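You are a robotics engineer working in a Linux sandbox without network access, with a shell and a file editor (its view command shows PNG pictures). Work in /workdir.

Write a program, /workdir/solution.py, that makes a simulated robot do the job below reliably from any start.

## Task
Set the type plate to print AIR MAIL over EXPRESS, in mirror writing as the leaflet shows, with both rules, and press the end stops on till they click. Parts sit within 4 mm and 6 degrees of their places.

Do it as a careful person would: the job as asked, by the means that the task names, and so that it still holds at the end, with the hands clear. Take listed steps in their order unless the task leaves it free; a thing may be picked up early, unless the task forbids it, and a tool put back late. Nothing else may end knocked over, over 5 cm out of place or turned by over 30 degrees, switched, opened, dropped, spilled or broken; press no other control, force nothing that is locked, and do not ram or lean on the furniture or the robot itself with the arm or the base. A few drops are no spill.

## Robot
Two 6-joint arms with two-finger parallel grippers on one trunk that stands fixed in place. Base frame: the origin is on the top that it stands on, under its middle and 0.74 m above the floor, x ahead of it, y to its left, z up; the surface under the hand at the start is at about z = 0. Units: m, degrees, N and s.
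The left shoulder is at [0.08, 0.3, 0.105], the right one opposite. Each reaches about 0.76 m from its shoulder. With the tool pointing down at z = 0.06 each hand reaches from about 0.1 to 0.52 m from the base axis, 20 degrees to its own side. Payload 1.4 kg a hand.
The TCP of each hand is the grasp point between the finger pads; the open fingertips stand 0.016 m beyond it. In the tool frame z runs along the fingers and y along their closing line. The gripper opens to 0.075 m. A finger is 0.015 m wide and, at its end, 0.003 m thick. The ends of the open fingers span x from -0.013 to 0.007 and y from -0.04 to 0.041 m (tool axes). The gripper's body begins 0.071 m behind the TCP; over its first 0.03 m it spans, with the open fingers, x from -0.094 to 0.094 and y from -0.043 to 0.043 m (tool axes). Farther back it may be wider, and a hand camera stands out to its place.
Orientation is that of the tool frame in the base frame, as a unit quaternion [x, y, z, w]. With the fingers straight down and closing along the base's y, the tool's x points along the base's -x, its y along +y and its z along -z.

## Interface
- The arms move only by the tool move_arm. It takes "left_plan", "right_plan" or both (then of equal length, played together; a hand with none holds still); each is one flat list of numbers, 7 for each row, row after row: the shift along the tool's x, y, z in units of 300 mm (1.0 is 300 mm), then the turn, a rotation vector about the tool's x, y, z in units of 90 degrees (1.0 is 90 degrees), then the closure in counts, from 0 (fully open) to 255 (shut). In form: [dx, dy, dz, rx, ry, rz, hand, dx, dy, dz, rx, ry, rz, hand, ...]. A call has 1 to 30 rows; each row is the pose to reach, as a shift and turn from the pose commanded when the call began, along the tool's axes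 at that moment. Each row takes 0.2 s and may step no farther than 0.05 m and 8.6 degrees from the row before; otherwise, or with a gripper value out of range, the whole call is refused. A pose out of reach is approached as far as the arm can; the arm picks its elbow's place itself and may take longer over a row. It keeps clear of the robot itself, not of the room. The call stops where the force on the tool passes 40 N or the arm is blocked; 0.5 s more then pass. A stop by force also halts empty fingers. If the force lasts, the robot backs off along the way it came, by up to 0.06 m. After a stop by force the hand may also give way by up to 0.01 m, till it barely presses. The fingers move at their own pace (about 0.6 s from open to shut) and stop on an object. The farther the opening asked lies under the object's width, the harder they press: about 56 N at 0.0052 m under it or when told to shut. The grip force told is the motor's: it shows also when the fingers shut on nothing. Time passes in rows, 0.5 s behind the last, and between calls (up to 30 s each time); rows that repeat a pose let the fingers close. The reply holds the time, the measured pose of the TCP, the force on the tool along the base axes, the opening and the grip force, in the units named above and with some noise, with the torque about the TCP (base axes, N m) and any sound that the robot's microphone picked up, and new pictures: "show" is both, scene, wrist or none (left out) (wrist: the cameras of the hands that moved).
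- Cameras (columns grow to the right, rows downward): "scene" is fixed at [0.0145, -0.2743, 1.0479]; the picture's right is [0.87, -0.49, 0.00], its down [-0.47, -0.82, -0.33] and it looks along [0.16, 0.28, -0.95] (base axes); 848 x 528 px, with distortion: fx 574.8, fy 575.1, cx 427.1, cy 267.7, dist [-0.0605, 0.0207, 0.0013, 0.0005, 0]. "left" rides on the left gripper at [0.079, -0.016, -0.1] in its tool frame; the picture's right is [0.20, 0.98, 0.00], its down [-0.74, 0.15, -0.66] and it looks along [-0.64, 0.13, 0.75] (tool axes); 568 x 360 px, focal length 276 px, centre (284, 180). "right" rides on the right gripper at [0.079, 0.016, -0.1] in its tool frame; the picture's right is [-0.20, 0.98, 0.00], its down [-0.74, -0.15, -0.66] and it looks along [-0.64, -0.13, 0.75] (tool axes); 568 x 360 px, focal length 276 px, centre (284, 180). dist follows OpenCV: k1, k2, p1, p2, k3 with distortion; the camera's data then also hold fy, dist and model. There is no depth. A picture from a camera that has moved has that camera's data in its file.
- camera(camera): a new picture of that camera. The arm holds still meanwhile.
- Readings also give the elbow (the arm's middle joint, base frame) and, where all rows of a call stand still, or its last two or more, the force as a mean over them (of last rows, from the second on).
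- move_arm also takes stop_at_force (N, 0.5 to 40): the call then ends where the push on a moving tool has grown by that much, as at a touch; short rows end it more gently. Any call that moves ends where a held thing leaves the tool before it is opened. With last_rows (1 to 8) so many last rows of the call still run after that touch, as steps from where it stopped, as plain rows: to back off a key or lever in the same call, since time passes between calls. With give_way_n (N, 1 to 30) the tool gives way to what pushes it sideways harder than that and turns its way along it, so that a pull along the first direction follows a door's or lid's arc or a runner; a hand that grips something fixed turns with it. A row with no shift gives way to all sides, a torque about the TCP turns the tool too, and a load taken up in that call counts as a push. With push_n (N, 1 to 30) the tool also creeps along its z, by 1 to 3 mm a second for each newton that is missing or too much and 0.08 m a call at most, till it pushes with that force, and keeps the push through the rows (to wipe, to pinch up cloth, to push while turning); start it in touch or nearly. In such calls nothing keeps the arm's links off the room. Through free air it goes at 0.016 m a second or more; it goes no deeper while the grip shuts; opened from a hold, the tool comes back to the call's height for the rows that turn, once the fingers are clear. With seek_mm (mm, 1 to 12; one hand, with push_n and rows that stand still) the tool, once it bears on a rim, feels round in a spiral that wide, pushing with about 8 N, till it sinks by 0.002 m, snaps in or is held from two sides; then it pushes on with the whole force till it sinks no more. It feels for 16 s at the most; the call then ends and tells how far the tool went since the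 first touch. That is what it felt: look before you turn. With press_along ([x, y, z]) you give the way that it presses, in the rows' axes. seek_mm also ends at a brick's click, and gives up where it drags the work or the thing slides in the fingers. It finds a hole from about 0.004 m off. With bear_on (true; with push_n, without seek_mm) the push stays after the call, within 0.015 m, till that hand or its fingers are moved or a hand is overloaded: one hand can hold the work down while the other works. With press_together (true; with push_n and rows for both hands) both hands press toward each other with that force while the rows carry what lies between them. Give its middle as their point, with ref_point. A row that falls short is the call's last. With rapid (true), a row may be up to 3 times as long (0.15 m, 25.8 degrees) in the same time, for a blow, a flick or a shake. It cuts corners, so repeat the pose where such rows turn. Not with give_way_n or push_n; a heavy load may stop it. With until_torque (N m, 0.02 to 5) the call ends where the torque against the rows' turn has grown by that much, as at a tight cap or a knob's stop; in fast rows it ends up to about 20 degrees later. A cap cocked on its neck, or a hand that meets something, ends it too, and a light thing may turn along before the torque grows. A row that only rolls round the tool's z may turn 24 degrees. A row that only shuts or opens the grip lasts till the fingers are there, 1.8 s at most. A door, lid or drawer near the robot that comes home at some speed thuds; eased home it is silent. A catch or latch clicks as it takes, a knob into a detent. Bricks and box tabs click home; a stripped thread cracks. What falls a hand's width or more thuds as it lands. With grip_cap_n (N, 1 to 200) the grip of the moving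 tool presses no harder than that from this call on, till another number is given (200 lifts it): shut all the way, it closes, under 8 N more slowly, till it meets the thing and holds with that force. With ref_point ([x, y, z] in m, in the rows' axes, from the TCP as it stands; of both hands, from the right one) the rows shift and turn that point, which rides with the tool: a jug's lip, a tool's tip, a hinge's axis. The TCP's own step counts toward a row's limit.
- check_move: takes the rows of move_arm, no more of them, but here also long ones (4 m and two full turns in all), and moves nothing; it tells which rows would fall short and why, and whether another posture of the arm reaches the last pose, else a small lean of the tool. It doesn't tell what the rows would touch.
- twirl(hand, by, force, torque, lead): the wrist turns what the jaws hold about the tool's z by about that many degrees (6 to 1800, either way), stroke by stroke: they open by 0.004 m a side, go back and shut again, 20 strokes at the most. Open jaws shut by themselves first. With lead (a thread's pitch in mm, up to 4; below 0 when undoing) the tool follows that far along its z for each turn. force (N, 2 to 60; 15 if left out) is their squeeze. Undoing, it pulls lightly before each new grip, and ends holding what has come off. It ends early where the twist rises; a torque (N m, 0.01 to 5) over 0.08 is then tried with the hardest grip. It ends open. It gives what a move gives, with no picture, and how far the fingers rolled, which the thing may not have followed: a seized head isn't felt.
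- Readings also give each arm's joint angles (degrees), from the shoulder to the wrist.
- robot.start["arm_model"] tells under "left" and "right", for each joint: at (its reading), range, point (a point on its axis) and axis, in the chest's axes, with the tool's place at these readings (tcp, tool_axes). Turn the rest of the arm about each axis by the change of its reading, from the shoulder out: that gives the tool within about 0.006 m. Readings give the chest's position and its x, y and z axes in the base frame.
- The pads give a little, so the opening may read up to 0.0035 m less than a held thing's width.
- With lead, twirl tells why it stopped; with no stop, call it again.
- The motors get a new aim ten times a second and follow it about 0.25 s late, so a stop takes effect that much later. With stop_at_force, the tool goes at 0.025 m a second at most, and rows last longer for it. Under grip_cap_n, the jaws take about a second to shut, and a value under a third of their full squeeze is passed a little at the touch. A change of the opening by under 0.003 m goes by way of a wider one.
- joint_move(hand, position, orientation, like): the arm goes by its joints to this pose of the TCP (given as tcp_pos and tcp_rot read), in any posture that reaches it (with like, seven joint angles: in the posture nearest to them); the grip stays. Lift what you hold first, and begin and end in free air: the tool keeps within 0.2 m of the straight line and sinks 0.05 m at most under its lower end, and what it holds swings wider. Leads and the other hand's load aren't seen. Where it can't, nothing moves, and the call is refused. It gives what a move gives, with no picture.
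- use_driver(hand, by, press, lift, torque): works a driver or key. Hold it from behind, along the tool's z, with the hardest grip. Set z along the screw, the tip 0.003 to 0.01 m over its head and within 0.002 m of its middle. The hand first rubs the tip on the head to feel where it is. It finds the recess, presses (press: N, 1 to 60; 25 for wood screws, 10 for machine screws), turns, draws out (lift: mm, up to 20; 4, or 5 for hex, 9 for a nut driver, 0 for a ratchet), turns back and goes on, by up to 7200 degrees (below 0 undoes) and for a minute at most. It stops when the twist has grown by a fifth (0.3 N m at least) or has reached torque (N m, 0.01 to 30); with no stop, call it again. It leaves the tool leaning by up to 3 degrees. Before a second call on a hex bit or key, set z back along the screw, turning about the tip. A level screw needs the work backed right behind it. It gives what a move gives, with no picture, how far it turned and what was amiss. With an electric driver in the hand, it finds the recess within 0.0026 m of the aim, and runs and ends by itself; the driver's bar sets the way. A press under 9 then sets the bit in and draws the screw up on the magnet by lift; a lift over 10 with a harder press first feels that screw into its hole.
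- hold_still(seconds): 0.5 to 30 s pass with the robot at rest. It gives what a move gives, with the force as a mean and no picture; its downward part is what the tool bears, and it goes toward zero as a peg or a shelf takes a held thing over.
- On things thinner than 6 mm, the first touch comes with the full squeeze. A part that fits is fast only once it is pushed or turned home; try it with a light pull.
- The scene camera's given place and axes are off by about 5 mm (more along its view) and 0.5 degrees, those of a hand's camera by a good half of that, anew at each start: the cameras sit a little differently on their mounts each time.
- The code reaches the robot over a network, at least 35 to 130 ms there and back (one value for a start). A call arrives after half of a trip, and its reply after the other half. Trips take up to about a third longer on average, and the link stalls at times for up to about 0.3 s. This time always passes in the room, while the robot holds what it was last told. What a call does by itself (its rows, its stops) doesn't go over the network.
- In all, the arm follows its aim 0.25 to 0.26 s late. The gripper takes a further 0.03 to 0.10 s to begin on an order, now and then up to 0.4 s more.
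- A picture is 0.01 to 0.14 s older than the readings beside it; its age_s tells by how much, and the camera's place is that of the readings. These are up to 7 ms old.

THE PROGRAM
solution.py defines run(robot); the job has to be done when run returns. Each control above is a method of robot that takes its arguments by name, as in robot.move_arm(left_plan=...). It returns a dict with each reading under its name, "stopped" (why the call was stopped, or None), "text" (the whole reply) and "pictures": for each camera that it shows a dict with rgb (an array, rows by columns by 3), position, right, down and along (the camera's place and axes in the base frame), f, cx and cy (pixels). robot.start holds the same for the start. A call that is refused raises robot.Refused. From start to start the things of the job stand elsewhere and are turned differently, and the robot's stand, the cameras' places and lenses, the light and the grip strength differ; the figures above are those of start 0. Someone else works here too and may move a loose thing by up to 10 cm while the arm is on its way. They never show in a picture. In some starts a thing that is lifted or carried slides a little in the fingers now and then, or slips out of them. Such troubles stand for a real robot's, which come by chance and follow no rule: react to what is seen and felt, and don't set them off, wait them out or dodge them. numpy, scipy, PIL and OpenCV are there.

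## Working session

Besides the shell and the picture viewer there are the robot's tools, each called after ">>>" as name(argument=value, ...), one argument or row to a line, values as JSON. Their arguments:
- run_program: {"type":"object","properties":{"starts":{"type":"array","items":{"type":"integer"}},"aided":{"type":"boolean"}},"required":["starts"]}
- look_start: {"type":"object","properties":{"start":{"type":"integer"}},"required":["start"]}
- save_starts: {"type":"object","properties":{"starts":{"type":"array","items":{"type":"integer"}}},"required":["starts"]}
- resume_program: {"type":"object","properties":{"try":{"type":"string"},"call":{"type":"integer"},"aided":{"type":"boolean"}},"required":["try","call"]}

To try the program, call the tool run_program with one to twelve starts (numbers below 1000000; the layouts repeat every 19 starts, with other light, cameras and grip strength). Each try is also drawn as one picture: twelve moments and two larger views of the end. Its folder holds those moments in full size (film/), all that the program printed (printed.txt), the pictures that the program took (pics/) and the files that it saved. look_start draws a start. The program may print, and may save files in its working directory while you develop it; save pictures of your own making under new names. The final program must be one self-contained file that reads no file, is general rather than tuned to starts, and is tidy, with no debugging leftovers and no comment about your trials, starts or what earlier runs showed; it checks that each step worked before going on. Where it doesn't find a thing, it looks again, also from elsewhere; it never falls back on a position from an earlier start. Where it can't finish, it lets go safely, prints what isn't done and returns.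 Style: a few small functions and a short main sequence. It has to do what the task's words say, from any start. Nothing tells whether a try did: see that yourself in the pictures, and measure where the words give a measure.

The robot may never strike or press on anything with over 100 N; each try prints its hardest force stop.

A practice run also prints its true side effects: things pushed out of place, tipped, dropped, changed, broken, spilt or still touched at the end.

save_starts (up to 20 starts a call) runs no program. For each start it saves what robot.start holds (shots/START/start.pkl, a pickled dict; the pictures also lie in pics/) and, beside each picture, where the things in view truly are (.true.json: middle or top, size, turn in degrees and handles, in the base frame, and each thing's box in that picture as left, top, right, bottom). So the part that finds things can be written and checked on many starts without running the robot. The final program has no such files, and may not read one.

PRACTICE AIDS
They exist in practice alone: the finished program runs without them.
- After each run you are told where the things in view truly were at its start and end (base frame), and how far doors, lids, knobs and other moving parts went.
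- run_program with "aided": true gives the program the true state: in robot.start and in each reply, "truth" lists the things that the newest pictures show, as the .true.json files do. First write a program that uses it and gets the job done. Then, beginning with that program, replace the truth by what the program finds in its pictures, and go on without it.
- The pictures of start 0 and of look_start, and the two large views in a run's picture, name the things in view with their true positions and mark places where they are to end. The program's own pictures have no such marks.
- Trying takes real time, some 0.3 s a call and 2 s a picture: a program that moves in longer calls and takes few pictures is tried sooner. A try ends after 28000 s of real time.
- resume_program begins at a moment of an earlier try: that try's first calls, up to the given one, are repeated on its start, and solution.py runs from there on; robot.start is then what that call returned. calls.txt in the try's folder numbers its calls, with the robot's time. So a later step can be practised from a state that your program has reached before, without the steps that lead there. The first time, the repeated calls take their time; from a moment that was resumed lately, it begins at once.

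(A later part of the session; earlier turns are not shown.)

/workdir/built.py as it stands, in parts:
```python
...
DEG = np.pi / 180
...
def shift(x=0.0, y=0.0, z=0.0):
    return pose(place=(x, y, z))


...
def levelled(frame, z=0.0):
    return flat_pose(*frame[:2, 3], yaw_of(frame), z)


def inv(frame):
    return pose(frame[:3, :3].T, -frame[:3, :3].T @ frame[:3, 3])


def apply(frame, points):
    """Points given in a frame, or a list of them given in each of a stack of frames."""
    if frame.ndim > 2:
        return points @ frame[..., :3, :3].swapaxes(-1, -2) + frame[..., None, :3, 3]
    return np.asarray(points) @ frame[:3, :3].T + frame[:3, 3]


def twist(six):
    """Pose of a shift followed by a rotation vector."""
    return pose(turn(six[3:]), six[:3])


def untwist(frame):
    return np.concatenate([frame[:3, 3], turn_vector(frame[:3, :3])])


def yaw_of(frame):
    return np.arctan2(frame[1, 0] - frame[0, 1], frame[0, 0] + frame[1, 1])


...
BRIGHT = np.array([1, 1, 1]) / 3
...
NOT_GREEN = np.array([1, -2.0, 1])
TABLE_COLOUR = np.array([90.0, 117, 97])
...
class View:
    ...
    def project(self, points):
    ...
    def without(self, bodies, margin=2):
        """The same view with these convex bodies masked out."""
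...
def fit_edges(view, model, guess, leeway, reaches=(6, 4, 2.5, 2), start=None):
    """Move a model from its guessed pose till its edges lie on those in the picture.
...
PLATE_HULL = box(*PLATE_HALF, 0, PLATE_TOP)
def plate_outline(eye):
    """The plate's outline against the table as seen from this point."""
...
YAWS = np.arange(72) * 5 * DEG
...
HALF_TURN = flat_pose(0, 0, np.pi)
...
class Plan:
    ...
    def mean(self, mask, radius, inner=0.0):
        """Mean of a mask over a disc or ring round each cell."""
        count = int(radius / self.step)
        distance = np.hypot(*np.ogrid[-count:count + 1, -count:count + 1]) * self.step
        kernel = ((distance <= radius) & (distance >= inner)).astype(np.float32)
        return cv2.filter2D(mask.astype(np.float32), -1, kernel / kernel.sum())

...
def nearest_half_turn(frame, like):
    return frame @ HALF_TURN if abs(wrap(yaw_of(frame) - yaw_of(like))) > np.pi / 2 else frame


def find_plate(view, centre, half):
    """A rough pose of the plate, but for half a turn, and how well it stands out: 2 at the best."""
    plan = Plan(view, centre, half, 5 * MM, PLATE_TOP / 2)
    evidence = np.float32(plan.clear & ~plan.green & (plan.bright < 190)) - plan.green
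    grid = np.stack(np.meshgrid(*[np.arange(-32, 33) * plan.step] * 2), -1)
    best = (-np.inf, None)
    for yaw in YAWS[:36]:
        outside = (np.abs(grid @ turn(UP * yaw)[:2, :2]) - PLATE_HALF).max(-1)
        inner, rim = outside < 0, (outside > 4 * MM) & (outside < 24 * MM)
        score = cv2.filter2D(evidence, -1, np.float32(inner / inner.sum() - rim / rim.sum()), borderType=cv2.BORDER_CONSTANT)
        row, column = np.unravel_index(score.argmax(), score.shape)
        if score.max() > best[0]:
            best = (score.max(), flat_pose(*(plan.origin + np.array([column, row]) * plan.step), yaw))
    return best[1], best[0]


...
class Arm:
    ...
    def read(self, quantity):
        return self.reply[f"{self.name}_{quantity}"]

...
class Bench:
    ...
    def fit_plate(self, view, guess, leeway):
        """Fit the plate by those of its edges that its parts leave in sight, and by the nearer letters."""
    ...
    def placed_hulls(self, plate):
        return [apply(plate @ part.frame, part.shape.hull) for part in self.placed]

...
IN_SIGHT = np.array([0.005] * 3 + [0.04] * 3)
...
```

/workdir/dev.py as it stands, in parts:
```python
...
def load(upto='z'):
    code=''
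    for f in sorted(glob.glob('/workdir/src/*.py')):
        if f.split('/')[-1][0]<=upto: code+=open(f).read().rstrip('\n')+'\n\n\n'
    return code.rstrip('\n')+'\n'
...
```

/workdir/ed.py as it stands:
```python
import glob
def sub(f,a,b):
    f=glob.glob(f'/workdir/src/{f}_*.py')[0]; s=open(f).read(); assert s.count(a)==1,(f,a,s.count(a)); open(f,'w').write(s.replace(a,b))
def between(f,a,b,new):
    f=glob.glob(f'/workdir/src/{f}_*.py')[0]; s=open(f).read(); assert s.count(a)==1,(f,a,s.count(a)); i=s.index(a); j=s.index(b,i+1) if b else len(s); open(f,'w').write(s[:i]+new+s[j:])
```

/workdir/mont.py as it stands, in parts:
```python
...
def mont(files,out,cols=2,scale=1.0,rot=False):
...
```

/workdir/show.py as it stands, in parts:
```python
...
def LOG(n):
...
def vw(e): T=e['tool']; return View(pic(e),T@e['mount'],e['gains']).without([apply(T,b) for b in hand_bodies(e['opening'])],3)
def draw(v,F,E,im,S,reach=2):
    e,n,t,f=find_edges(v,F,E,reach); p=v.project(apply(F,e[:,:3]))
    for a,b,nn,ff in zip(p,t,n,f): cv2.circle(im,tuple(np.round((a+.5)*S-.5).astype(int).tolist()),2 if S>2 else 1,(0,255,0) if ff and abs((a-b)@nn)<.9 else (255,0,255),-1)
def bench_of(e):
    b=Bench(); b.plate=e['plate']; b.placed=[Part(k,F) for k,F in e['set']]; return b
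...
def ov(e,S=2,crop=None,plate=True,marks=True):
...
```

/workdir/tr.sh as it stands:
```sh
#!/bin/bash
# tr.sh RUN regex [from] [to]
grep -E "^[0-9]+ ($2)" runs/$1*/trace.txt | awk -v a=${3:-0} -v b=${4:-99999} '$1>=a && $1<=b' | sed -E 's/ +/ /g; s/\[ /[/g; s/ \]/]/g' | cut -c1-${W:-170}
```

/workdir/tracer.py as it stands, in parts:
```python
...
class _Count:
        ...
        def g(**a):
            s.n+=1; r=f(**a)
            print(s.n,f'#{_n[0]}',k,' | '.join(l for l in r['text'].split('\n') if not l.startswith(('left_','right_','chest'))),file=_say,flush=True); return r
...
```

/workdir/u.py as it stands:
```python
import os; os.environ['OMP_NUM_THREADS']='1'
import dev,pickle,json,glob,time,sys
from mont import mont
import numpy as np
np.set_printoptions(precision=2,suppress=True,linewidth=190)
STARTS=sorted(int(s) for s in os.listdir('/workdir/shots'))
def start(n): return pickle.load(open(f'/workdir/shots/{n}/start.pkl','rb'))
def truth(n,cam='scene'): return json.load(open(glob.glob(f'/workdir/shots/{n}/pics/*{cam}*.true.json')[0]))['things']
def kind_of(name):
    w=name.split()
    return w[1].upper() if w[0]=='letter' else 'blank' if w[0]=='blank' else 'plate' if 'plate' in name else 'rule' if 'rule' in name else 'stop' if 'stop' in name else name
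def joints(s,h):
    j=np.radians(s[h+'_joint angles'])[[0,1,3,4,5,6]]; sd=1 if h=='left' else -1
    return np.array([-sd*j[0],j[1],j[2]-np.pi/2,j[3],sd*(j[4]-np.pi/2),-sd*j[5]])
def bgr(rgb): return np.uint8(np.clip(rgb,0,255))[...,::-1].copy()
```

```bash
cd /workdir && nproc && cat > t41.py <<'E'
from show import *
import time, multiprocessing as mp
DS=pickle.load(open('ds_way.pkl','rb'))
def search(b,v,reaches,starts):
    rough=nearest_half_turn(find_plate(v,b.plate[:3,3],.25)[0],b.plate)
    fits=[fit_edges(v.without(b.placed_hulls(rough)),plate_outline,rough,3*IN_SIGHT,reaches,rough@s) for s in starts]
    o=max(fits,key=lambda f:f.hits).frame
    return max([b.fit_plate(v,g,3*IN_SIGHT) for g in (o,o@HALF_TURN)],key=lambda f:f.hits)
I=[np.eye(4)]
Z=[shift(z=z) for z in (0,.02,-.02)]
T=Z+[twist(np.r_[0,0,0,a,b,0]) for a,b in ((.1,0),(-.1,0),(0,.1),(0,-.1))]
VAR={'old':((16,10,6,3),I),'wide':((32,24,16,10,6,3),I),'wide2':((40,30,24,16,16,10,6,3),I),'Z':((16,16,10,6,3),Z),'T':((16,16,10,6,3),T),'wideZ':((32,24,16,10,6,3),Z),'wideT':((32,24,16,10,6,3),T)}
def one(k):
    r,e=DS[k]; rng=np.random.default_rng(k); b=bench_of(e); v=vw(e)
    ref=search(b,v,*VAR['wideT']); out=[]
    for _ in range(3):
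        w=copy.copy(v); d=np.r_[rng.normal(0,.012,3),rng.normal(0,3.5*DEG,3)]
        w.camera=v.camera@inv(e['mount'])@shift(z=-.17)@twist(d)@shift(z=.17)@e['mount']
        b2=bench_of(e); b2.plate=levelled(ref.frame)@shift(*rng.normal(0,.012,2))
        row=[]
        for name,a in VAR.items():
            f=search(b2,w,*a); m=apply(inv(w.camera),f.frame[:3,3])-apply(inv(v.camera),ref.frame[:3,3])
            row.append((np.linalg.norm(m)<.004,f.share,f.least_share))
        out.append(row)
    return r,e['n'],len(e['set']),ref.share,ref.least_share,np.array(out)
if __name__=='__main__':
    R=mp.Pool(8).map(one,range(len(DS)))
    print([(r,n,k,round(s,2),round(l,2)) for r,n,k,s,l,_ in R if s<.9 or l<.8])
    A=np.concatenate([x[-1] for x in R])
    for i,name in enumerate(VAR):
        ok=A[:,i,0]>0; print(name,ok.mean().round(3),'bad shares',np.sort(A[~ok,i,1])[::-1][:8],'least',np.sort(A[~ok,i,2])[::-1][:8],'good min',np.sort(A[ok,i,1])[:4])
E
time python3 t41.py
```

```text
2
[('018_start0', 29, 1, np.float64(0.53), np.float64(0.26)), ('018_start0', 33, 1, np.float64(0.67), np.float64(0.44)), ('018_start0', 38, 1, np.float64(0.5), np.float64(0.26)), ('018_start0', 42, 1, np.float64(0.58), np.float64(0.45)), ('018_start0', 51, 1, np.float64(0.52), np.float64(0.45)), ('018_start0', 60, 1, np.float64(0.52), np.float64(0.46)), ('018_start0', 69, 1, np.float64(0.52), np.float64(0.49)), ('018_start0', 74, 1, np.float64(0.52), np.float64(0.28)), ('018_start0', 78, 1, np.float64(0.53), np.float64(0.47)), ('018_start0', 87, 1, np.float64(0.53), np.float64(0.47)), ('018_start0', 96, 1, np.float64(0.53), np.float64(0.47)), ('026_start0', 1, 17, np.float64(0.28), np.float64(0.19)), ('026_start0', 6, 17, np.float64(0.28), np.float64(0.19)), ('026_start0', 11, 17, np.float64(0.29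), np.float64(0.19)), ('026_start0', 16, 17, np.float64(0.27), np.float64(0.19)), ('026_start0', 21, 17, np.float64(0.3), np.float64(0.21)), ('026_start0', 26, 17, np.float64(0.26), np.float64(0.19)), ('026_start0', 31, 17, np.float64(0.27), np.float64(0.21)), ('026_start0', 36, 17, np.float64(0.29), np.float64(0.21)), ('027_start0', 1, 17, np.float64(0.27), np.float64(0.19)), ('027_start0', 3, 17, np.float64(0.38), np.float64(0.16)), ('027_start0', 5, 17, np.float64(0.32), np.float64(0.3)), ('027_start0', 126, 18, np.float64(0.36), np.float64(0.21)), ('027_start0', 128, 18, np.float64(0.87), np.float64(0.82)), ('027_start0', 130, 18, np.float64(0.28), np.float64(0.11)), ('029_start0', 3, 0, np.float64(0.88), np.float64(0.83)), ('029_start1', 9, 0, np.float64(0.55), np.float64(0.5)), ('029_start2', 5, 0, np.float64(0.92), np.float64(0.79))]
old 0.548 bad shares [1.   0.99 0.99 0.99 0.99 0.99 0.99 0.99] least [1.   0.99 0.99 0.99 0.98 0.98 0.97 0.97] good min [0.26 0.26 0.27 0.27]
wide 0.597 bad shares [1.   0.99 0.99 0.99 0.99 0.99 0.99 0.99] least [1.   0.99 0.99 0.99 0.98 0.97 0.97 0.97] good min [0.26 0.26 0.27 0.27]
wide2 0.611 bad shares [1.   1.   0.99 0.99 0.99 0.99 0.99 0.99] least [1.   1.   0.99 0.99 0.99 0.99 0.98 0.98] good min [0.26 0.26 0.27 0.27]
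Z 0.584 bad shares [1.   0.99 0.99 0.99 0.99 0.99 0.99 0.99] least [1.   0.99 0.99 0.99 0.98 0.98 0.98 0.97] good min [0.26 0.26 0.26 0.26]
T 0.591 bad shares [1.   0.99 0.99 0.99 0.99 0.99 0.99 0.99] least [1.   0.99 0.99 0.99 0.98 0.98 0.97 0.97] good min [0.26 0.26 0.26 0.26]
wideZ 0.667 bad shares [1.   0.99 0.99 0.99 0.99 0.96 0.96 0.95] least [1.   0.99 0.99 0.99 0.98 0.93 0.93 0.9 ] good min [0.26 0.27 0.27 0.27]
wideT 0.67 bad shares [1.   0.99 0.99 0.99 0.99 0.99 0.96 0.96] least [1.   0.99 0.99 0.99 0.98 0.98 0.93 0.93] good min [0.26 0.27 0.27 0.27]
real	1m53.142s
user	3m38.270s
sys	0m0.103s
```

```bash
cd /workdir && cat > t42.py <<'E'
from show import *
DS=pickle.load(open('ds_way.pkl','rb'))
ims=[]
for r,e in DS:
    if (r,e['n']) in (('029_start1',9),('029_start1',13),('026_start0',1),('018_start0',29)):
        v=vw(e); b=bench_of(e)
        rough,sc=find_plate(v,b.plate[:3,3],.25); rough=nearest_half_turn(rough,b.plate); o=fit_edges(v.without(b.placed_hulls(rough)),plate_outline,rough,3*IN_SIGHT,(32,24,16,10,6,3))
        print(sc,o.share,untwist(inv(rough)@o.frame)*U)
        im=cv2.resize(bgr(v.rgb*1.2),None,fx=1.4,fy=1.4)
        for F,c in ((b.plate,(255,0,0)),(rough,(0,0,255)),(o.frame,(0,255,255))): cv2.polylines(im,[np.int32(v.project(apply(F,PLATE_HULL[4:]))*1.4)],True,c)
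        draw(v,o.frame,plate_outline(apply(inv(o.frame),v.camera[:3,3])),im,1.4); ims.append(im)
mont(ims,'v/m.png',2)
E
python3 t42.py
```

```text
1.1932633 1.0 [ 2.17  4.26 -9.54 -1.7   0.31 -3.88]
1.3029304 1.0 [-9.79 -0.22 -6.95 -2.12 -3.61  0.24]
1.2924143 0.7931034482758621 [-16.68  -1.11   1.21  -2.27  -2.7   -1.57]
1.1761578 1.0 [-33.22  -6.73   9.4   -2.99  -2.54  -1.34]
```

View /workdir/v/m.png

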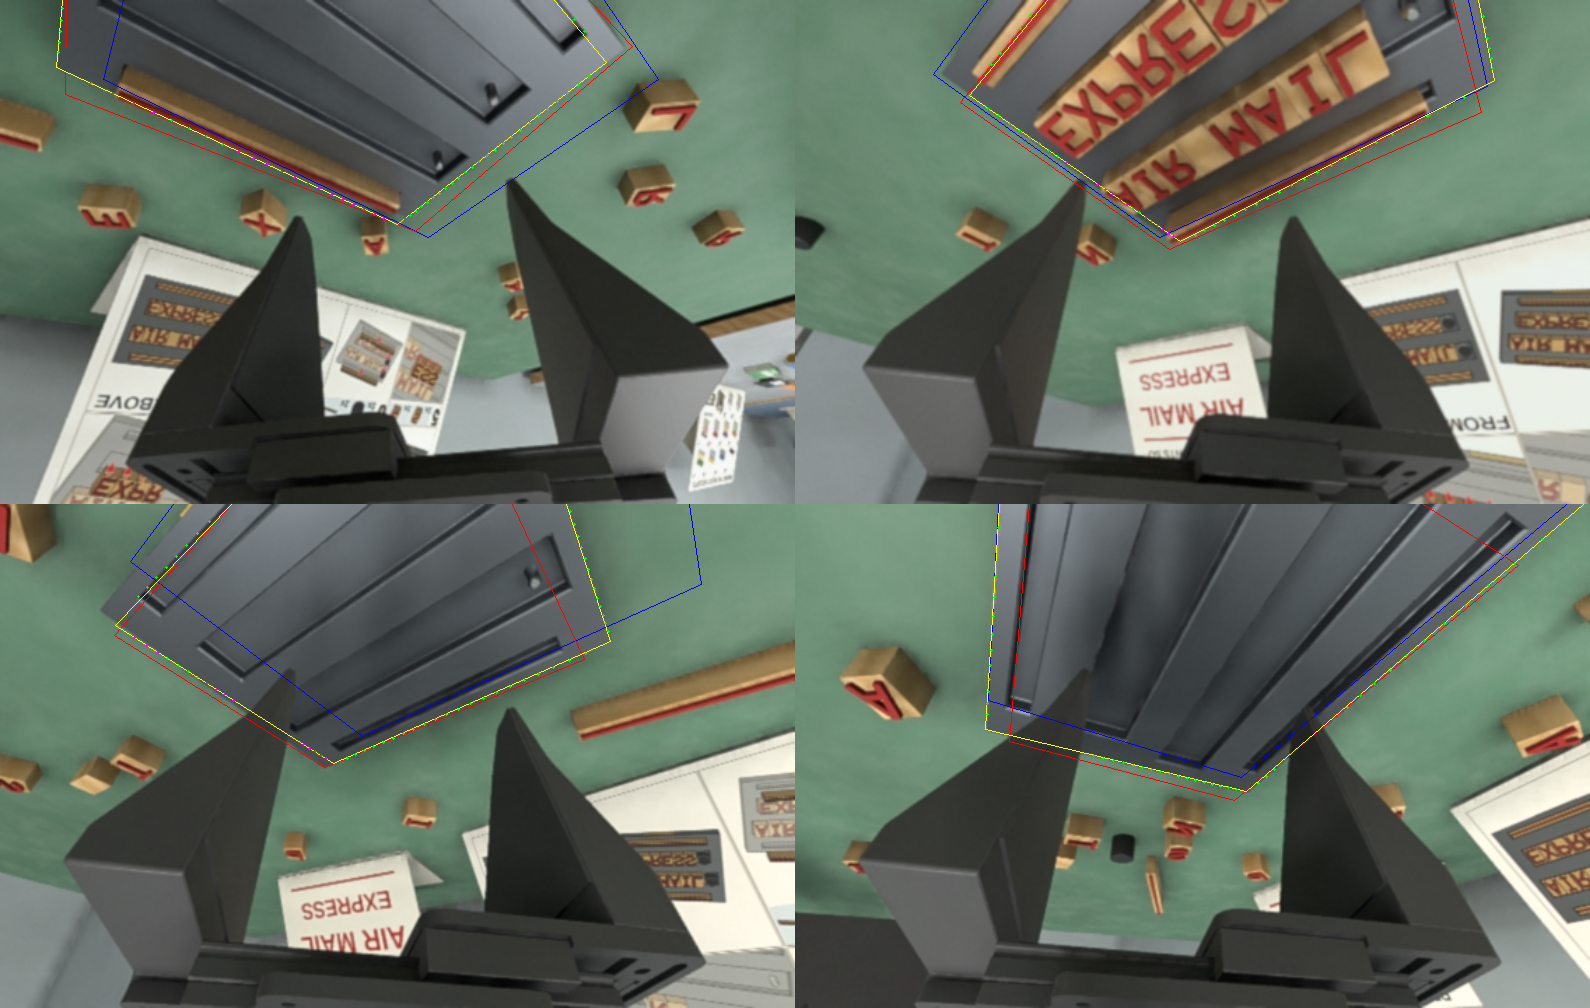

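```bash
cd /workdir && cat > t41.py <<'E'
from show import *
import time, multiprocessing as mp
DS=[x for x in pickle.load(open('ds_way.pkl','rb')) if x[0][:3] in ('017','019','029','026','027') or x[1]['n']<20]
DS=[x for x in DS if not (x[0][:3]=='026' and x[1]['n']>12)]
def sil(v):
    o=copy.copy(v); g=(v.rgb@NOT_GREEN<-0.22*(v.rgb@BRIGHT))
    o.rgb=cv2.GaussianBlur(np.float32(np.where(g[...,None],TABLE_COLOUR,100)),(0,0),1); return o
def search(b,v,reaches,starts,rough):
    s_=sil(v).without(b.placed_hulls(rough))
    fits=[fit_edges(s_,plate_outline,rough,3*IN_SIGHT,reaches,rough@s) for s in starts]
    o=max(fits,key=lambda f:f.hits).frame
    return max([b.fit_plate(v,g,3*IN_SIGHT) for g in (o,o@HALF_TURN)],key=lambda f:f.hits)
I=[np.eye(4)]
Z=[shift(z=z) for z in (0,.02,-.02)]
T=Z+[twist(np.r_[0,0,0,a,b,0]) for a,b in ((.1,0),(-.1,0),(0,.1),(0,-.1))]
VAR={'old':((16,10,6,3),I),'wide':((32,24,16,10,6,3),I),'wide2':((48,32,24,16,16,10,6,3),I),'wideZ':((32,24,16,10,6,3),Z)}
def R_(b,v): return nearest_half_turn(find_plate(v,b.plate[:3,3],.25)[0],b.plate)
def one(k):
    r,e=DS[k]; rng=np.random.default_rng(k); b=bench_of(e); v=vw(e)
    ref=search(b,v,(32,24,16,10,6,3),T,R_(b,v)); out=[]
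    for _ in range(3):
        w=copy.copy(v); d=np.r_[rng.normal(0,.008,3),rng.normal(0,2.5*DEG,3)]
        w.camera=v.camera@inv(e['mount'])@shift(z=-.17)@twist(d)@shift(z=.17)@e['mount']
        b2=bench_of(e); b2.plate=levelled(ref.frame)@shift(*rng.normal(0,.012,2))
        row=[]; rough=R_(b2,w)
        for name,a in VAR.items():
            f=search(b2,w,*a,rough); m=apply(inv(w.camera),f.frame[:3,3])-apply(inv(v.camera),ref.frame[:3,3])
            row.append((np.linalg.norm(m),f.share,f.least_share,f.hits/ref.hits))
        out.append(row)
    return r,e['n'],len(e['set']),ref.share,ref.least_share,np.array(out)
if __name__=='__main__':
    R=mp.Pool(2).map(one,range(len(DS)))
    print(len(R),[(r,n,k,round(float(s),2),round(float(l),2)) for r,n,k,s,l,_ in R if s<.9 or l<.8])
    A=np.concatenate([x[-1] for x in R if x[3]>.8])
    for i,name in enumerate(VAR):
        ok=A[:,i,0]<.004; print(name,ok.mean().round(3),'good min',np.sort(A[ok,i,1])[:4]); B=A[~ok,i]; print((B[np.argsort(-B[:,1])][:12]*[1000,1,1,1]).T)
E
time python3 t41.py
```

```text
66 [('027_start0', 3, 17, 0.38, 0.16), ('027_start0', 5, 17, 0.32, 0.26), ('027_start0', 130, 18, 0.41, 0.28), ('029_start2', 5, 0, 0.92, 0.79)]
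old 0.831 good min [0.61 0.92 0.92 0.92]
[[18.04 13.08 10.98 17.58 18.56 18.48 11.09  6.03  5.84 11.85 11.94 89.5 ]
 [ 0.78  0.77  0.73  0.72  0.71  0.71  0.69  0.54  0.54  0.39  0.38  0.37]
 [ 0.58  0.58  0.59  0.4   0.37  0.61  0.29  0.33  0.31  0.23  0.23  0.13]
 [ 0.75  0.82  0.81  0.73  0.69  0.75  0.73  0.58  0.58  0.52  0.52  0.43]]
wide 0.915 good min [0.92 0.92 0.92 0.92]
[[10.41 11.83 11.98 89.59  6.29 85.8  42.8  61.79  4.32 86.98 87.1  85.66]
 [ 0.74  0.39  0.38  0.37  0.37  0.37  0.34  0.34  0.34  0.34  0.34  0.33]
 [ 0.59  0.23  0.23  0.13  0.31  0.12  0.3   0.18  0.24  0.11  0.11  0.12]
 [ 0.81  0.52  0.52  0.43  0.4   0.6   0.36  0.52  0.39  0.56  0.55  0.56]]
wide2 0.937 good min [0.91 0.92 0.92 0.92]
[[89.46 85.81  6.34 86.96 87.14 85.7  85.69 61.78 78.31 78.26 81.71  6.92]
 [ 0.37  0.37  0.36  0.34  0.34  0.33  0.33  0.33  0.33  0.33  0.33  0.28]
 [ 0.13  0.12  0.31  0.11  0.11  0.12  0.12  0.16  0.12  0.12  0.11  0.08]
 [ 0.43  0.6   0.39  0.56  0.55  0.56  0.56  0.51  0.59  0.59  0.47  0.33]]
wideZ 0.937 good min [0.91 0.92 0.92 0.92]
[[11.98 89.59  6.29 85.8  61.79  4.32 86.98 87.1  85.66 85.63 78.26 81.67]
 [ 0.38  0.37  0.37  0.37  0.34  0.34  0.34  0.34  0.33  0.33  0.33  0.33]
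 [ 0.23  0.13  0.31  0.12  0.18  0.24  0.11  0.11  0.12  0.12  0.12  0.11]
 [ 0.52  0.43  0.4   0.6   0.52  0.39  0.56  0.55  0.56  0.56  0.59  0.47]]
real	0m40.317s
user	1m13.950s
sys	0m0.208s
```

```bash
cd /workdir && python3 - <<'E'
from ed import *
sub('e','def find_plate(view, centre, half):','def find_plate(view, centre, half, yaws=YAWS[:36]):')
sub('e','for yaw in YAWS[:36]:','for yaw in yaws:')
s=open('t41.py').read()
s=s.replace("def R_(b,v): return nearest_half_turn(find_plate(v,b.plate[:3,3],.25)[0],b.plate)","def R_(b,v): return find_plate(v,b.plate[:3,3],.25,yaw_of(b.plate)+np.radians([-10,-5,0,5,10]))[0]")
s=s.replace("    s_=sil(v).without(b.placed_hulls(rough))\n","    if len(starts)==2: rough=fit_edges(sil(v),plate_outline,rough,3*IN_SIGHT,reaches).frame; starts=starts[:1]; reaches=(16,10,6,3)\n    s_=sil(v).without(b.placed_hulls(rough))\n")
s=s.replace("'wideZ':((32,24,16,10,6,3),Z)","'two':((48,32,24,16),I+I)")
s=s.replace("    A=np.concatenate","    print([(x[0],x[1],x[2]) for x in R if x[3]>.8 and (x[-1][:,2,0]>.004).any()])\n    A=np.concatenate")
open('t41.py','w').write(s)
E
time python3 t41.py
```

```text
66 [('027_start0', 3, 17, 0.38, 0.16), ('027_start0', 5, 17, 0.34, 0.23), ('027_start0', 128, 18, 0.36, 0.36), ('027_start0', 130, 18, 0.4, 0.28), ('029_start2', 5, 0, 0.92, 0.79)]
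[('026_start0', 6, 17)]
old 0.86 good min [0.88 0.88 0.92 0.92]
[[ 5.36 17.73 13.08 17.28 15.25 17.29 11.14 29.32 45.68 16.13 20.34  5.97]
 [ 0.89  0.77  0.77  0.74  0.72  0.68  0.67  0.67  0.61  0.61  0.55  0.54]
 [ 0.84  0.59  0.57  0.61  0.57  0.34  0.27  0.35  0.45  0.38  0.34  0.31]
 [ 0.58  0.75  0.82  0.78  0.8   0.66  0.72  0.6   0.6   0.6   0.65  0.58]]
wide 0.968 good min [0.88 0.92 0.92 0.92]
[[ 5.66 44.19  4.44 43.55  6.19 73.62]
 [ 0.89  0.6   0.35  0.34  0.31  0.27]
 [ 0.84  0.44  0.21  0.3   0.29  0.26]
 [ 0.58  0.59  0.41  0.36  0.31  0.32]]
wide2 0.995 good min [0.92 0.92 0.92 0.92]
[[6.4 ]
 [0.28]
 [0.05]
 [0.33]]
two 0.989 good min [0.9  0.92 0.92 0.92]
[[6.69 6.66]
 [0.35 0.35]
 [0.23 0.23]
 [0.43 0.43]]
real	0m28.567s
user	0m52.108s
sys	0m0.140s
```

```bash
cd /workdir && cat > t42.py <<'E'
from t41 import *
ims=[]
for r,e in DS:
    if r=='027_start0' and e['n'] in (3,5,128,130):
        v=vw(e); b=bench_of(e); rough=R_(b,v)
        o=fit_edges(sil(v).without(b.placed_hulls(rough)),plate_outline,rough,3*IN_SIGHT,(48,32,24,16,16,10,6,3))
        f=b.fit_plate(v,o.frame,3*IN_SIGHT)
        print(o.share,o.hits,untwist(inv(rough)@o.frame)*U,f.share,f.hits)
        im=cv2.resize(bgr(v.rgb*1.2),None,fx=1.4,fy=1.4)
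        for F,c in ((b.plate,(255,0,0)),(rough,(0,0,255)),(o.frame,(0,255,255))): cv2.polylines(im,[np.int32(v.project(apply(F,PLATE_HULL[4:]))*1.4)],True,c)
        draw(sil(v).without(b.placed_hulls(rough)),o.frame,plate_outline(apply(inv(o.frame),v.camera[:3,3])),im,1.4); ims.append(im)
mont(ims,'v/m.png',2)
E
python3 t42.py
```

```text
0.9230769230769231 36 [ 2.3  -2.42 -1.14  0.08  0.48 -4.79] 0.3776223776223776 54
1.0 16 [-5.4  -5.71 -4.78 -0.62  3.1  -0.7 ] 0.3548387096774194 33
1.0 21 [ 3.31 -4.2   0.78 -1.3  -3.93 -3.5 ] 0.3645833333333333 35
0.9375 30 [ 0.46 -0.   -1.69 -0.02 -0.26  0.03] 0.4083333333333333 49
```

View /workdir/v/m.png

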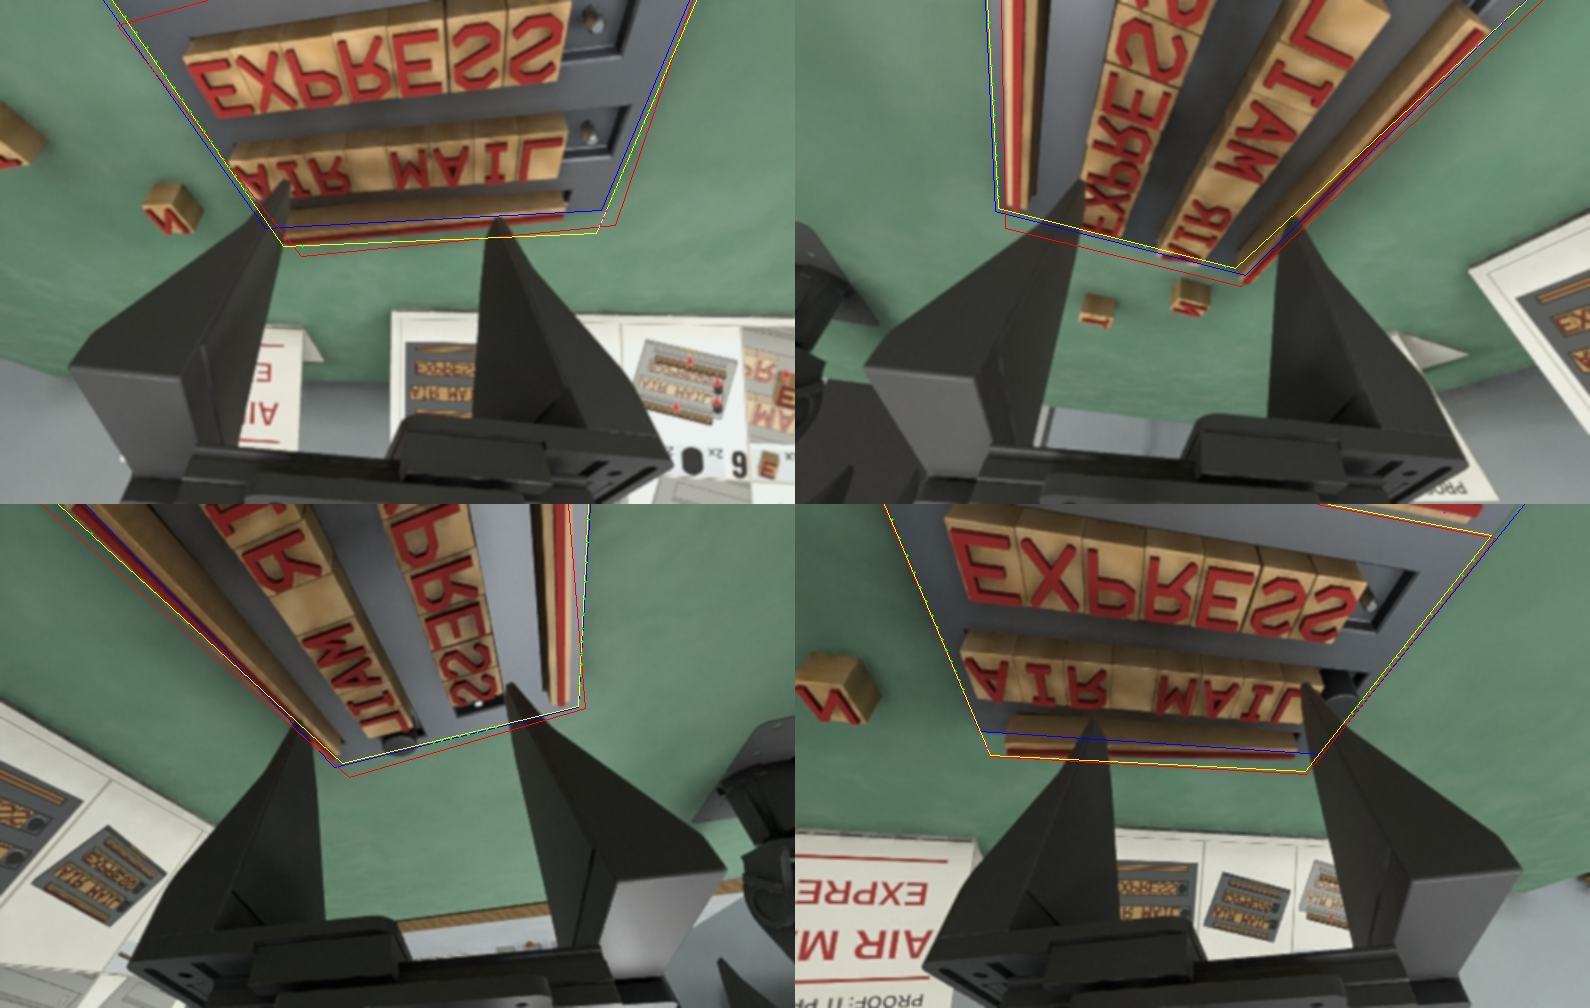

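```bash
cd /workdir && W=150 ./tr.sh 029_start2 "move|part|stopped|setback" 229 252; W=150 ./tr.sh 029_start2 "move|part|stopped|setback" 305 316;  W=150 ./tr.sh 029_start2 "move|part|stopped|setback" 586 596; grep -E "#(236|237|241|242|311|312) " runs/029_start2/texts.txt | cut -c1-330; W=600 ./tr.sh 029_start2 survey 229 315
```

```text
231 move L cost 0.01 right (0.373,-0.346,125) lean 15 w 28 spot None
232 setback the part is not the one expected
234 move L cost 0.86 left (0.161,0.199,65) lean 15 w 28 spot None
235 part L t=362.7 L(0.162,0.197,70) 49 1.00 [-0.6 0.7 0.5 0.3 -0.1 -1.1]
236 stopped L t=364.0 None [0.2, 0.8, 1.0]
237 setback the way down is blocked
239 move L cost 1.10 left (0.161,0.197,69) lean 15 w 28 spot (0.300,0.270,90)
240 part L t=383.4 L(0.162,0.195,70) 53 0.93 [1.5 0.7 2.2 0.2 1.4 -1.]
241 stopped L t=384.4 None [0.9, -0.3, 1.3]
242 setback the way down is blocked
244 move L cost 1.16 left (0.162,0.196,68) lean 0 w 28 spot (0.435,0.135,60)
245 part L t=401.5 L(0.162,0.196,70) 56 0.98 [0.9 -0. 2.6 -0. 0.6 -1.1]
246 part L t=403.4 L(0.162,0.196,68) 57 1.00 [0.1 -0.1 1.2 -0.1 1. 0.6]
247 part L t=404.9 L(0.162,0.196,69) 50 0.88 [0.1 -0.4 0.7 -0.1 1. 0.6]
252 move L cost 0.11 left (0.434,0.135,60) lean 25 w 28 spot None
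306 move X cost 0.01 left (0.173,0.105,-70) lean 15 w 28 spot None
307 setback the part is not the one expected
310 move X cost 0.01 right (0.078,0.111,-75) lean 15 w 28 spot None
311 stopped R t=603.6 None [0.7, -0.3, -0.4]
312 setback the way is blocked
314 move X cost 0.18 right (0.078,0.111,-75) lean 25 w 28 spot None
315 part R t=622.7 X(0.080,0.117,-75) 54 0.96 [1.8 0.1 1.8 0.6 -0.2 0.2]
316 part R t=624.5 X(0.080,0.115,-74) 49 0.89 [1.3 2. 0.8 0.2 -0.2 -0.4]
588 move stop cost 3.90 right (0.242,-0.110,60) lean -15 w 21 spot (0.255,-0.180,90)
589 part R t=986.5 stop(0.242,-0.110,60) 8 0.27 [2.6 1.4 8.8 -1.3 1.8 0.]
590 setback the part is not where it was
593 move stop cost 1.85 right (0.068,-0.078,-60) lean 45 w 21 spot (0.480,-0.045,-90)
594 part R t=1052.2 stop(0.068,-0.078,-60) 25 0.83 [7.8 5.3 2.1 -0.1 0.7 0.]
595 part R t=1054.1 stop(0.076,-0.080,-60) 21 0.70 [2.5 0.9 0.5 -0.1 -0.2 -0.]
596 part R t=1055.5 stop(0.078,-0.080,-60) 25 0.83 [-0.2 0.1 -1.1 -0.1 -5.8 -0.]
182 #236 move_arm time_s: 364.0 | left hand out of reach, approached as far as the arm can: row 3 (row 3: the arm would meet the robot's body; short by 0.01 m and 1.0 degrees) | left joints allow a turn about the tool's z of: [120.0, 0.0]
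189 #241 move_arm time_s: 384.4 | left hand out of reach, approached as far as the arm can: row 2 (row 2: the arm would meet the robot's body; short by 0.009 m and 0.0 degrees) | left joints allow a turn about the tool's z of: [40.0, -40.0]
269 #311 move_arm time_s: 589.7 | left joints allow a turn about the tool's z of: [120.0, -130.0]
270 #311 move_arm time_s: 595.1 | left joints allow a turn about the tool's z of: [120.0, -130.0]
271 #311 move_arm time_s: 601.7 | right joints allow a turn about the tool's z of: [130.0, -110.0]
272 #311 move_arm time_s: 603.6 | right hand out of reach, approached as far as the arm can: row 7 (row 7: the arm would meet the other arm; short by 0.009 m and 1.0 degrees) | right joints allow a turn about the tool's z of: [140.0, 0.0]
233 survey plate (0.318,-0.013,-90) E(0.276,0.173,55) E(0.560,-0.099,150) L(0.161,0.199,65) N(0.381,-0.182,85) P(0.508,-0.170,-70) R(0.120,0.062,-160) S(0.356,-0.396,90) S(0.376,-0.264,30) T(0.314,-0.242,-90) rule(0.443,0.324,76) rule(0.425,-0.328,8) stop(0.242,-0.110,0) stop(0.356,0.176,0) stop(0.236,0.462,0)
238 survey plate (0.318,-0.013,-90) E(0.276,0.173,55) E(0.560,-0.100,150) L(0.161,0.197,69) N(0.381,-0.182,85) P(0.508,-0.170,-70) R(0.120,0.062,-160) S(0.356,-0.395,90) S(0.376,-0.264,30) T(0.314,-0.242,-90) rule(0.445,0.323,77) rule(0.425,-0.328,8) stop(0.242,-0.110,0) stop(0.356,0.174,0)
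243 survey plate (0.318,-0.013,-90) E(0.276,0.173,55) E(0.560,-0.099,150) L(0.162,0.196,68) N(0.381,-0.182,85) P(0.508,-0.170,-70) R(0.121,0.060,-160) S(0.356,-0.396,90) S(0.376,-0.264,30) T(0.314,-0.242,-90) X(0.172,0.104,110) rule(0.442,0.325,76) rule(0.425,-0.328,8) stop(0.242,-0.110,0) stop(0.356,0.174,0)
308 survey plate (0.317,-0.012,-90) E(0.560,-0.100,150) N(0.381,-0.182,85) P(0.508,-0.170,-70) R(0.123,0.062,-160) S(0.356,-0.396,90) S(0.376,-0.264,30) T(0.314,-0.242,-90) rule(0.441,0.325,77) rule(0.425,-0.328,8) stop(0.242,-0.110,0) stop(0.356,0.174,0) stop(0.236,0.460,0)
309 survey plate (0.317,-0.012,-90) E(0.560,-0.100,150) N(0.381,-0.182,85) P(0.508,-0.170,-70) R(0.123,0.062,-160) S(0.356,-0.395,90) S(0.376,-0.264,30) T(0.314,-0.242,-90) rule(0.442,0.325,78) rule(0.425,-0.328,8) stop(0.242,-0.110,0) stop(0.356,0.174,0) stop(0.236,0.462,0)
313 survey plate (0.317,-0.012,-90) E(0.560,-0.100,150) N(0.381,-0.182,85) P(0.508,-0.170,-75) R(0.123,0.062,-160) S(0.356,-0.395,90) S(0.376,-0.264,30) T(0.314,-0.242,-90) X(0.078,0.111,-75) rule(0.444,0.323,76) rule(0.425,-0.328,8) stop(0.242,-0.110,0) stop(0.356,0.176,0) stop(0.236,0.462,0) stop(0.074,-0.076,0)
```

View /workdir/runs/029_start2/film.png

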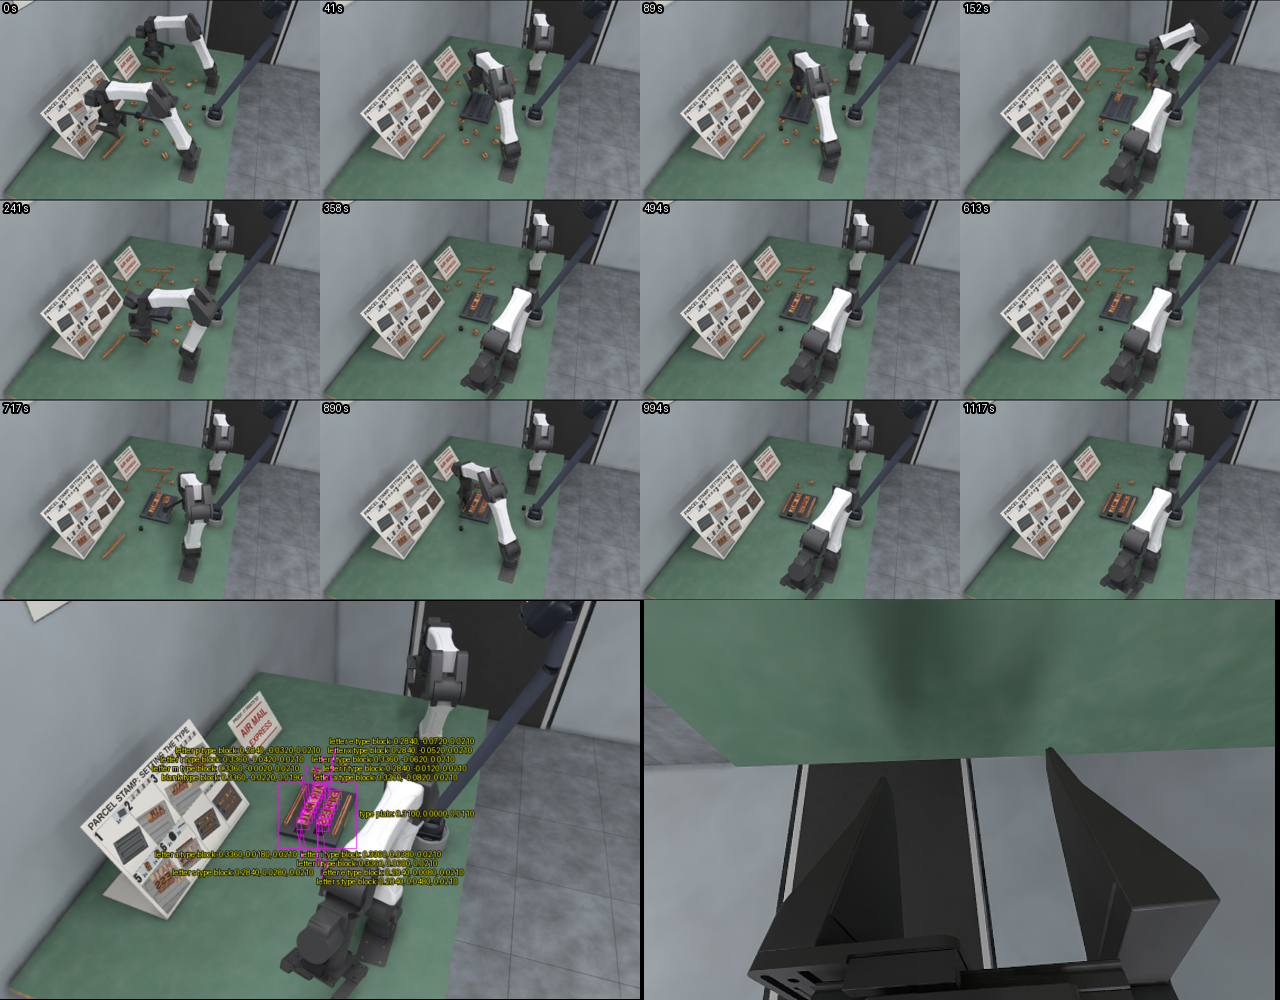

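```bash
cd /workdir && W=700 ./tr.sh 029_start2 survey 0 3;  W=700 ./tr.sh 029_start2 survey 585 595; ls runs/029_start2/pics | grep scene | grep png | tr '\n' ' '; python3 - <<'E'
from show import *
for t in truth(2): print(t['name'],t.get('middle') or t.get('top'),end='; ')
L=LOG('029_start2')
S=sorted(glob.glob('runs/029_start2/pics/*scene*.png'))
mont([cv2.imread(S[2]),cv2.imread(S[-2]),ov(L[589],1.49,plate=False),ov(L[594],1.49,plate=False)],'v/m.png',2)
E
```

```text
0 survey plate None A(0.301,0.249,115) E(0.276,0.174,55) I(0.172,-0.309,125) I(0.188,0.294,45) I(0.440,0.308,170) L(0.373,-0.346,125) L(0.511,-0.177,115) R(0.171,-0.058,-30) R(0.120,0.062,-160) S(0.356,-0.395,85) S(0.376,-0.264,30) T(0.498,-0.326,90) T(0.314,-0.242,-90) T(0.428,0.256,-20) blank(0.200,-0.248,165) stop(0.242,-0.110,0) stop(0.074,-0.078,0)
1 survey plate None A(0.508,-0.170,125) A(0.301,0.249,115) E(0.276,0.174,55) E(0.560,-0.100,150) I(0.173,-0.309,125) I(0.188,0.294,45) L(0.372,-0.346,125) L(0.161,0.199,65) P(0.380,-0.187,50) R(0.171,-0.058,-30) R(0.120,0.062,-160) S(0.356,-0.395,85) S(0.376,-0.264,30) T(0.498,-0.326,90) T(0.314,-0.242,-90) blank(0.200,-0.248,165) rule(0.443,0.324,76) stop(0.242,-0.110,0) stop(0.074,-0.078,0)
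2 survey plate (0.317,-0.013,90) A(0.301,0.249,115) A(0.463,0.012,-80) E(0.276,0.174,55) E(0.560,-0.100,150) I(0.172,-0.309,130) I(0.188,0.294,45) L(0.373,-0.346,125) L(0.161,0.199,65) M(0.381,-0.182,90) M(0.372,0.123,80) P(0.508,-0.170,-70) R(0.171,-0.058,-30) R(0.120,0.062,-160) S(0.356,-0.395,85) S(0.376,-0.264,30) T(0.498,-0.326,90) T(0.314,-0.242,-90) blank(0.200,-0.248,165) rule(0.444,0.323,76) stop(0.242,-0.110,0) stop(0.074,-0.078,0) stop(0.356,0.174,0)
591 survey plate (0.317,-0.012,-90) N(0.381,-0.182,85) T(0.314,-0.242,-90)
592 survey plate (0.317,-0.012,-90) N(0.381,-0.182,85) T(0.314,-0.242,-90)
000_scene.png 006_scene.png 012_scene.png 217_scene.png 224_scene.png 230_scene.png 283_scene.png 284_scene.png 321_scene.png 517_scene.png 518_scene.png 571_scene.png type plate None; letter a type block None; letter i type block None; letter r type block None; blank type block None; letter m type block None; letter a type block None; letter i type block None; letter l type block None; letter e type block None; letter p type block None; letter r type block None; letter e type block None; letter s type block None; letter s type block None; type rule None; 
```

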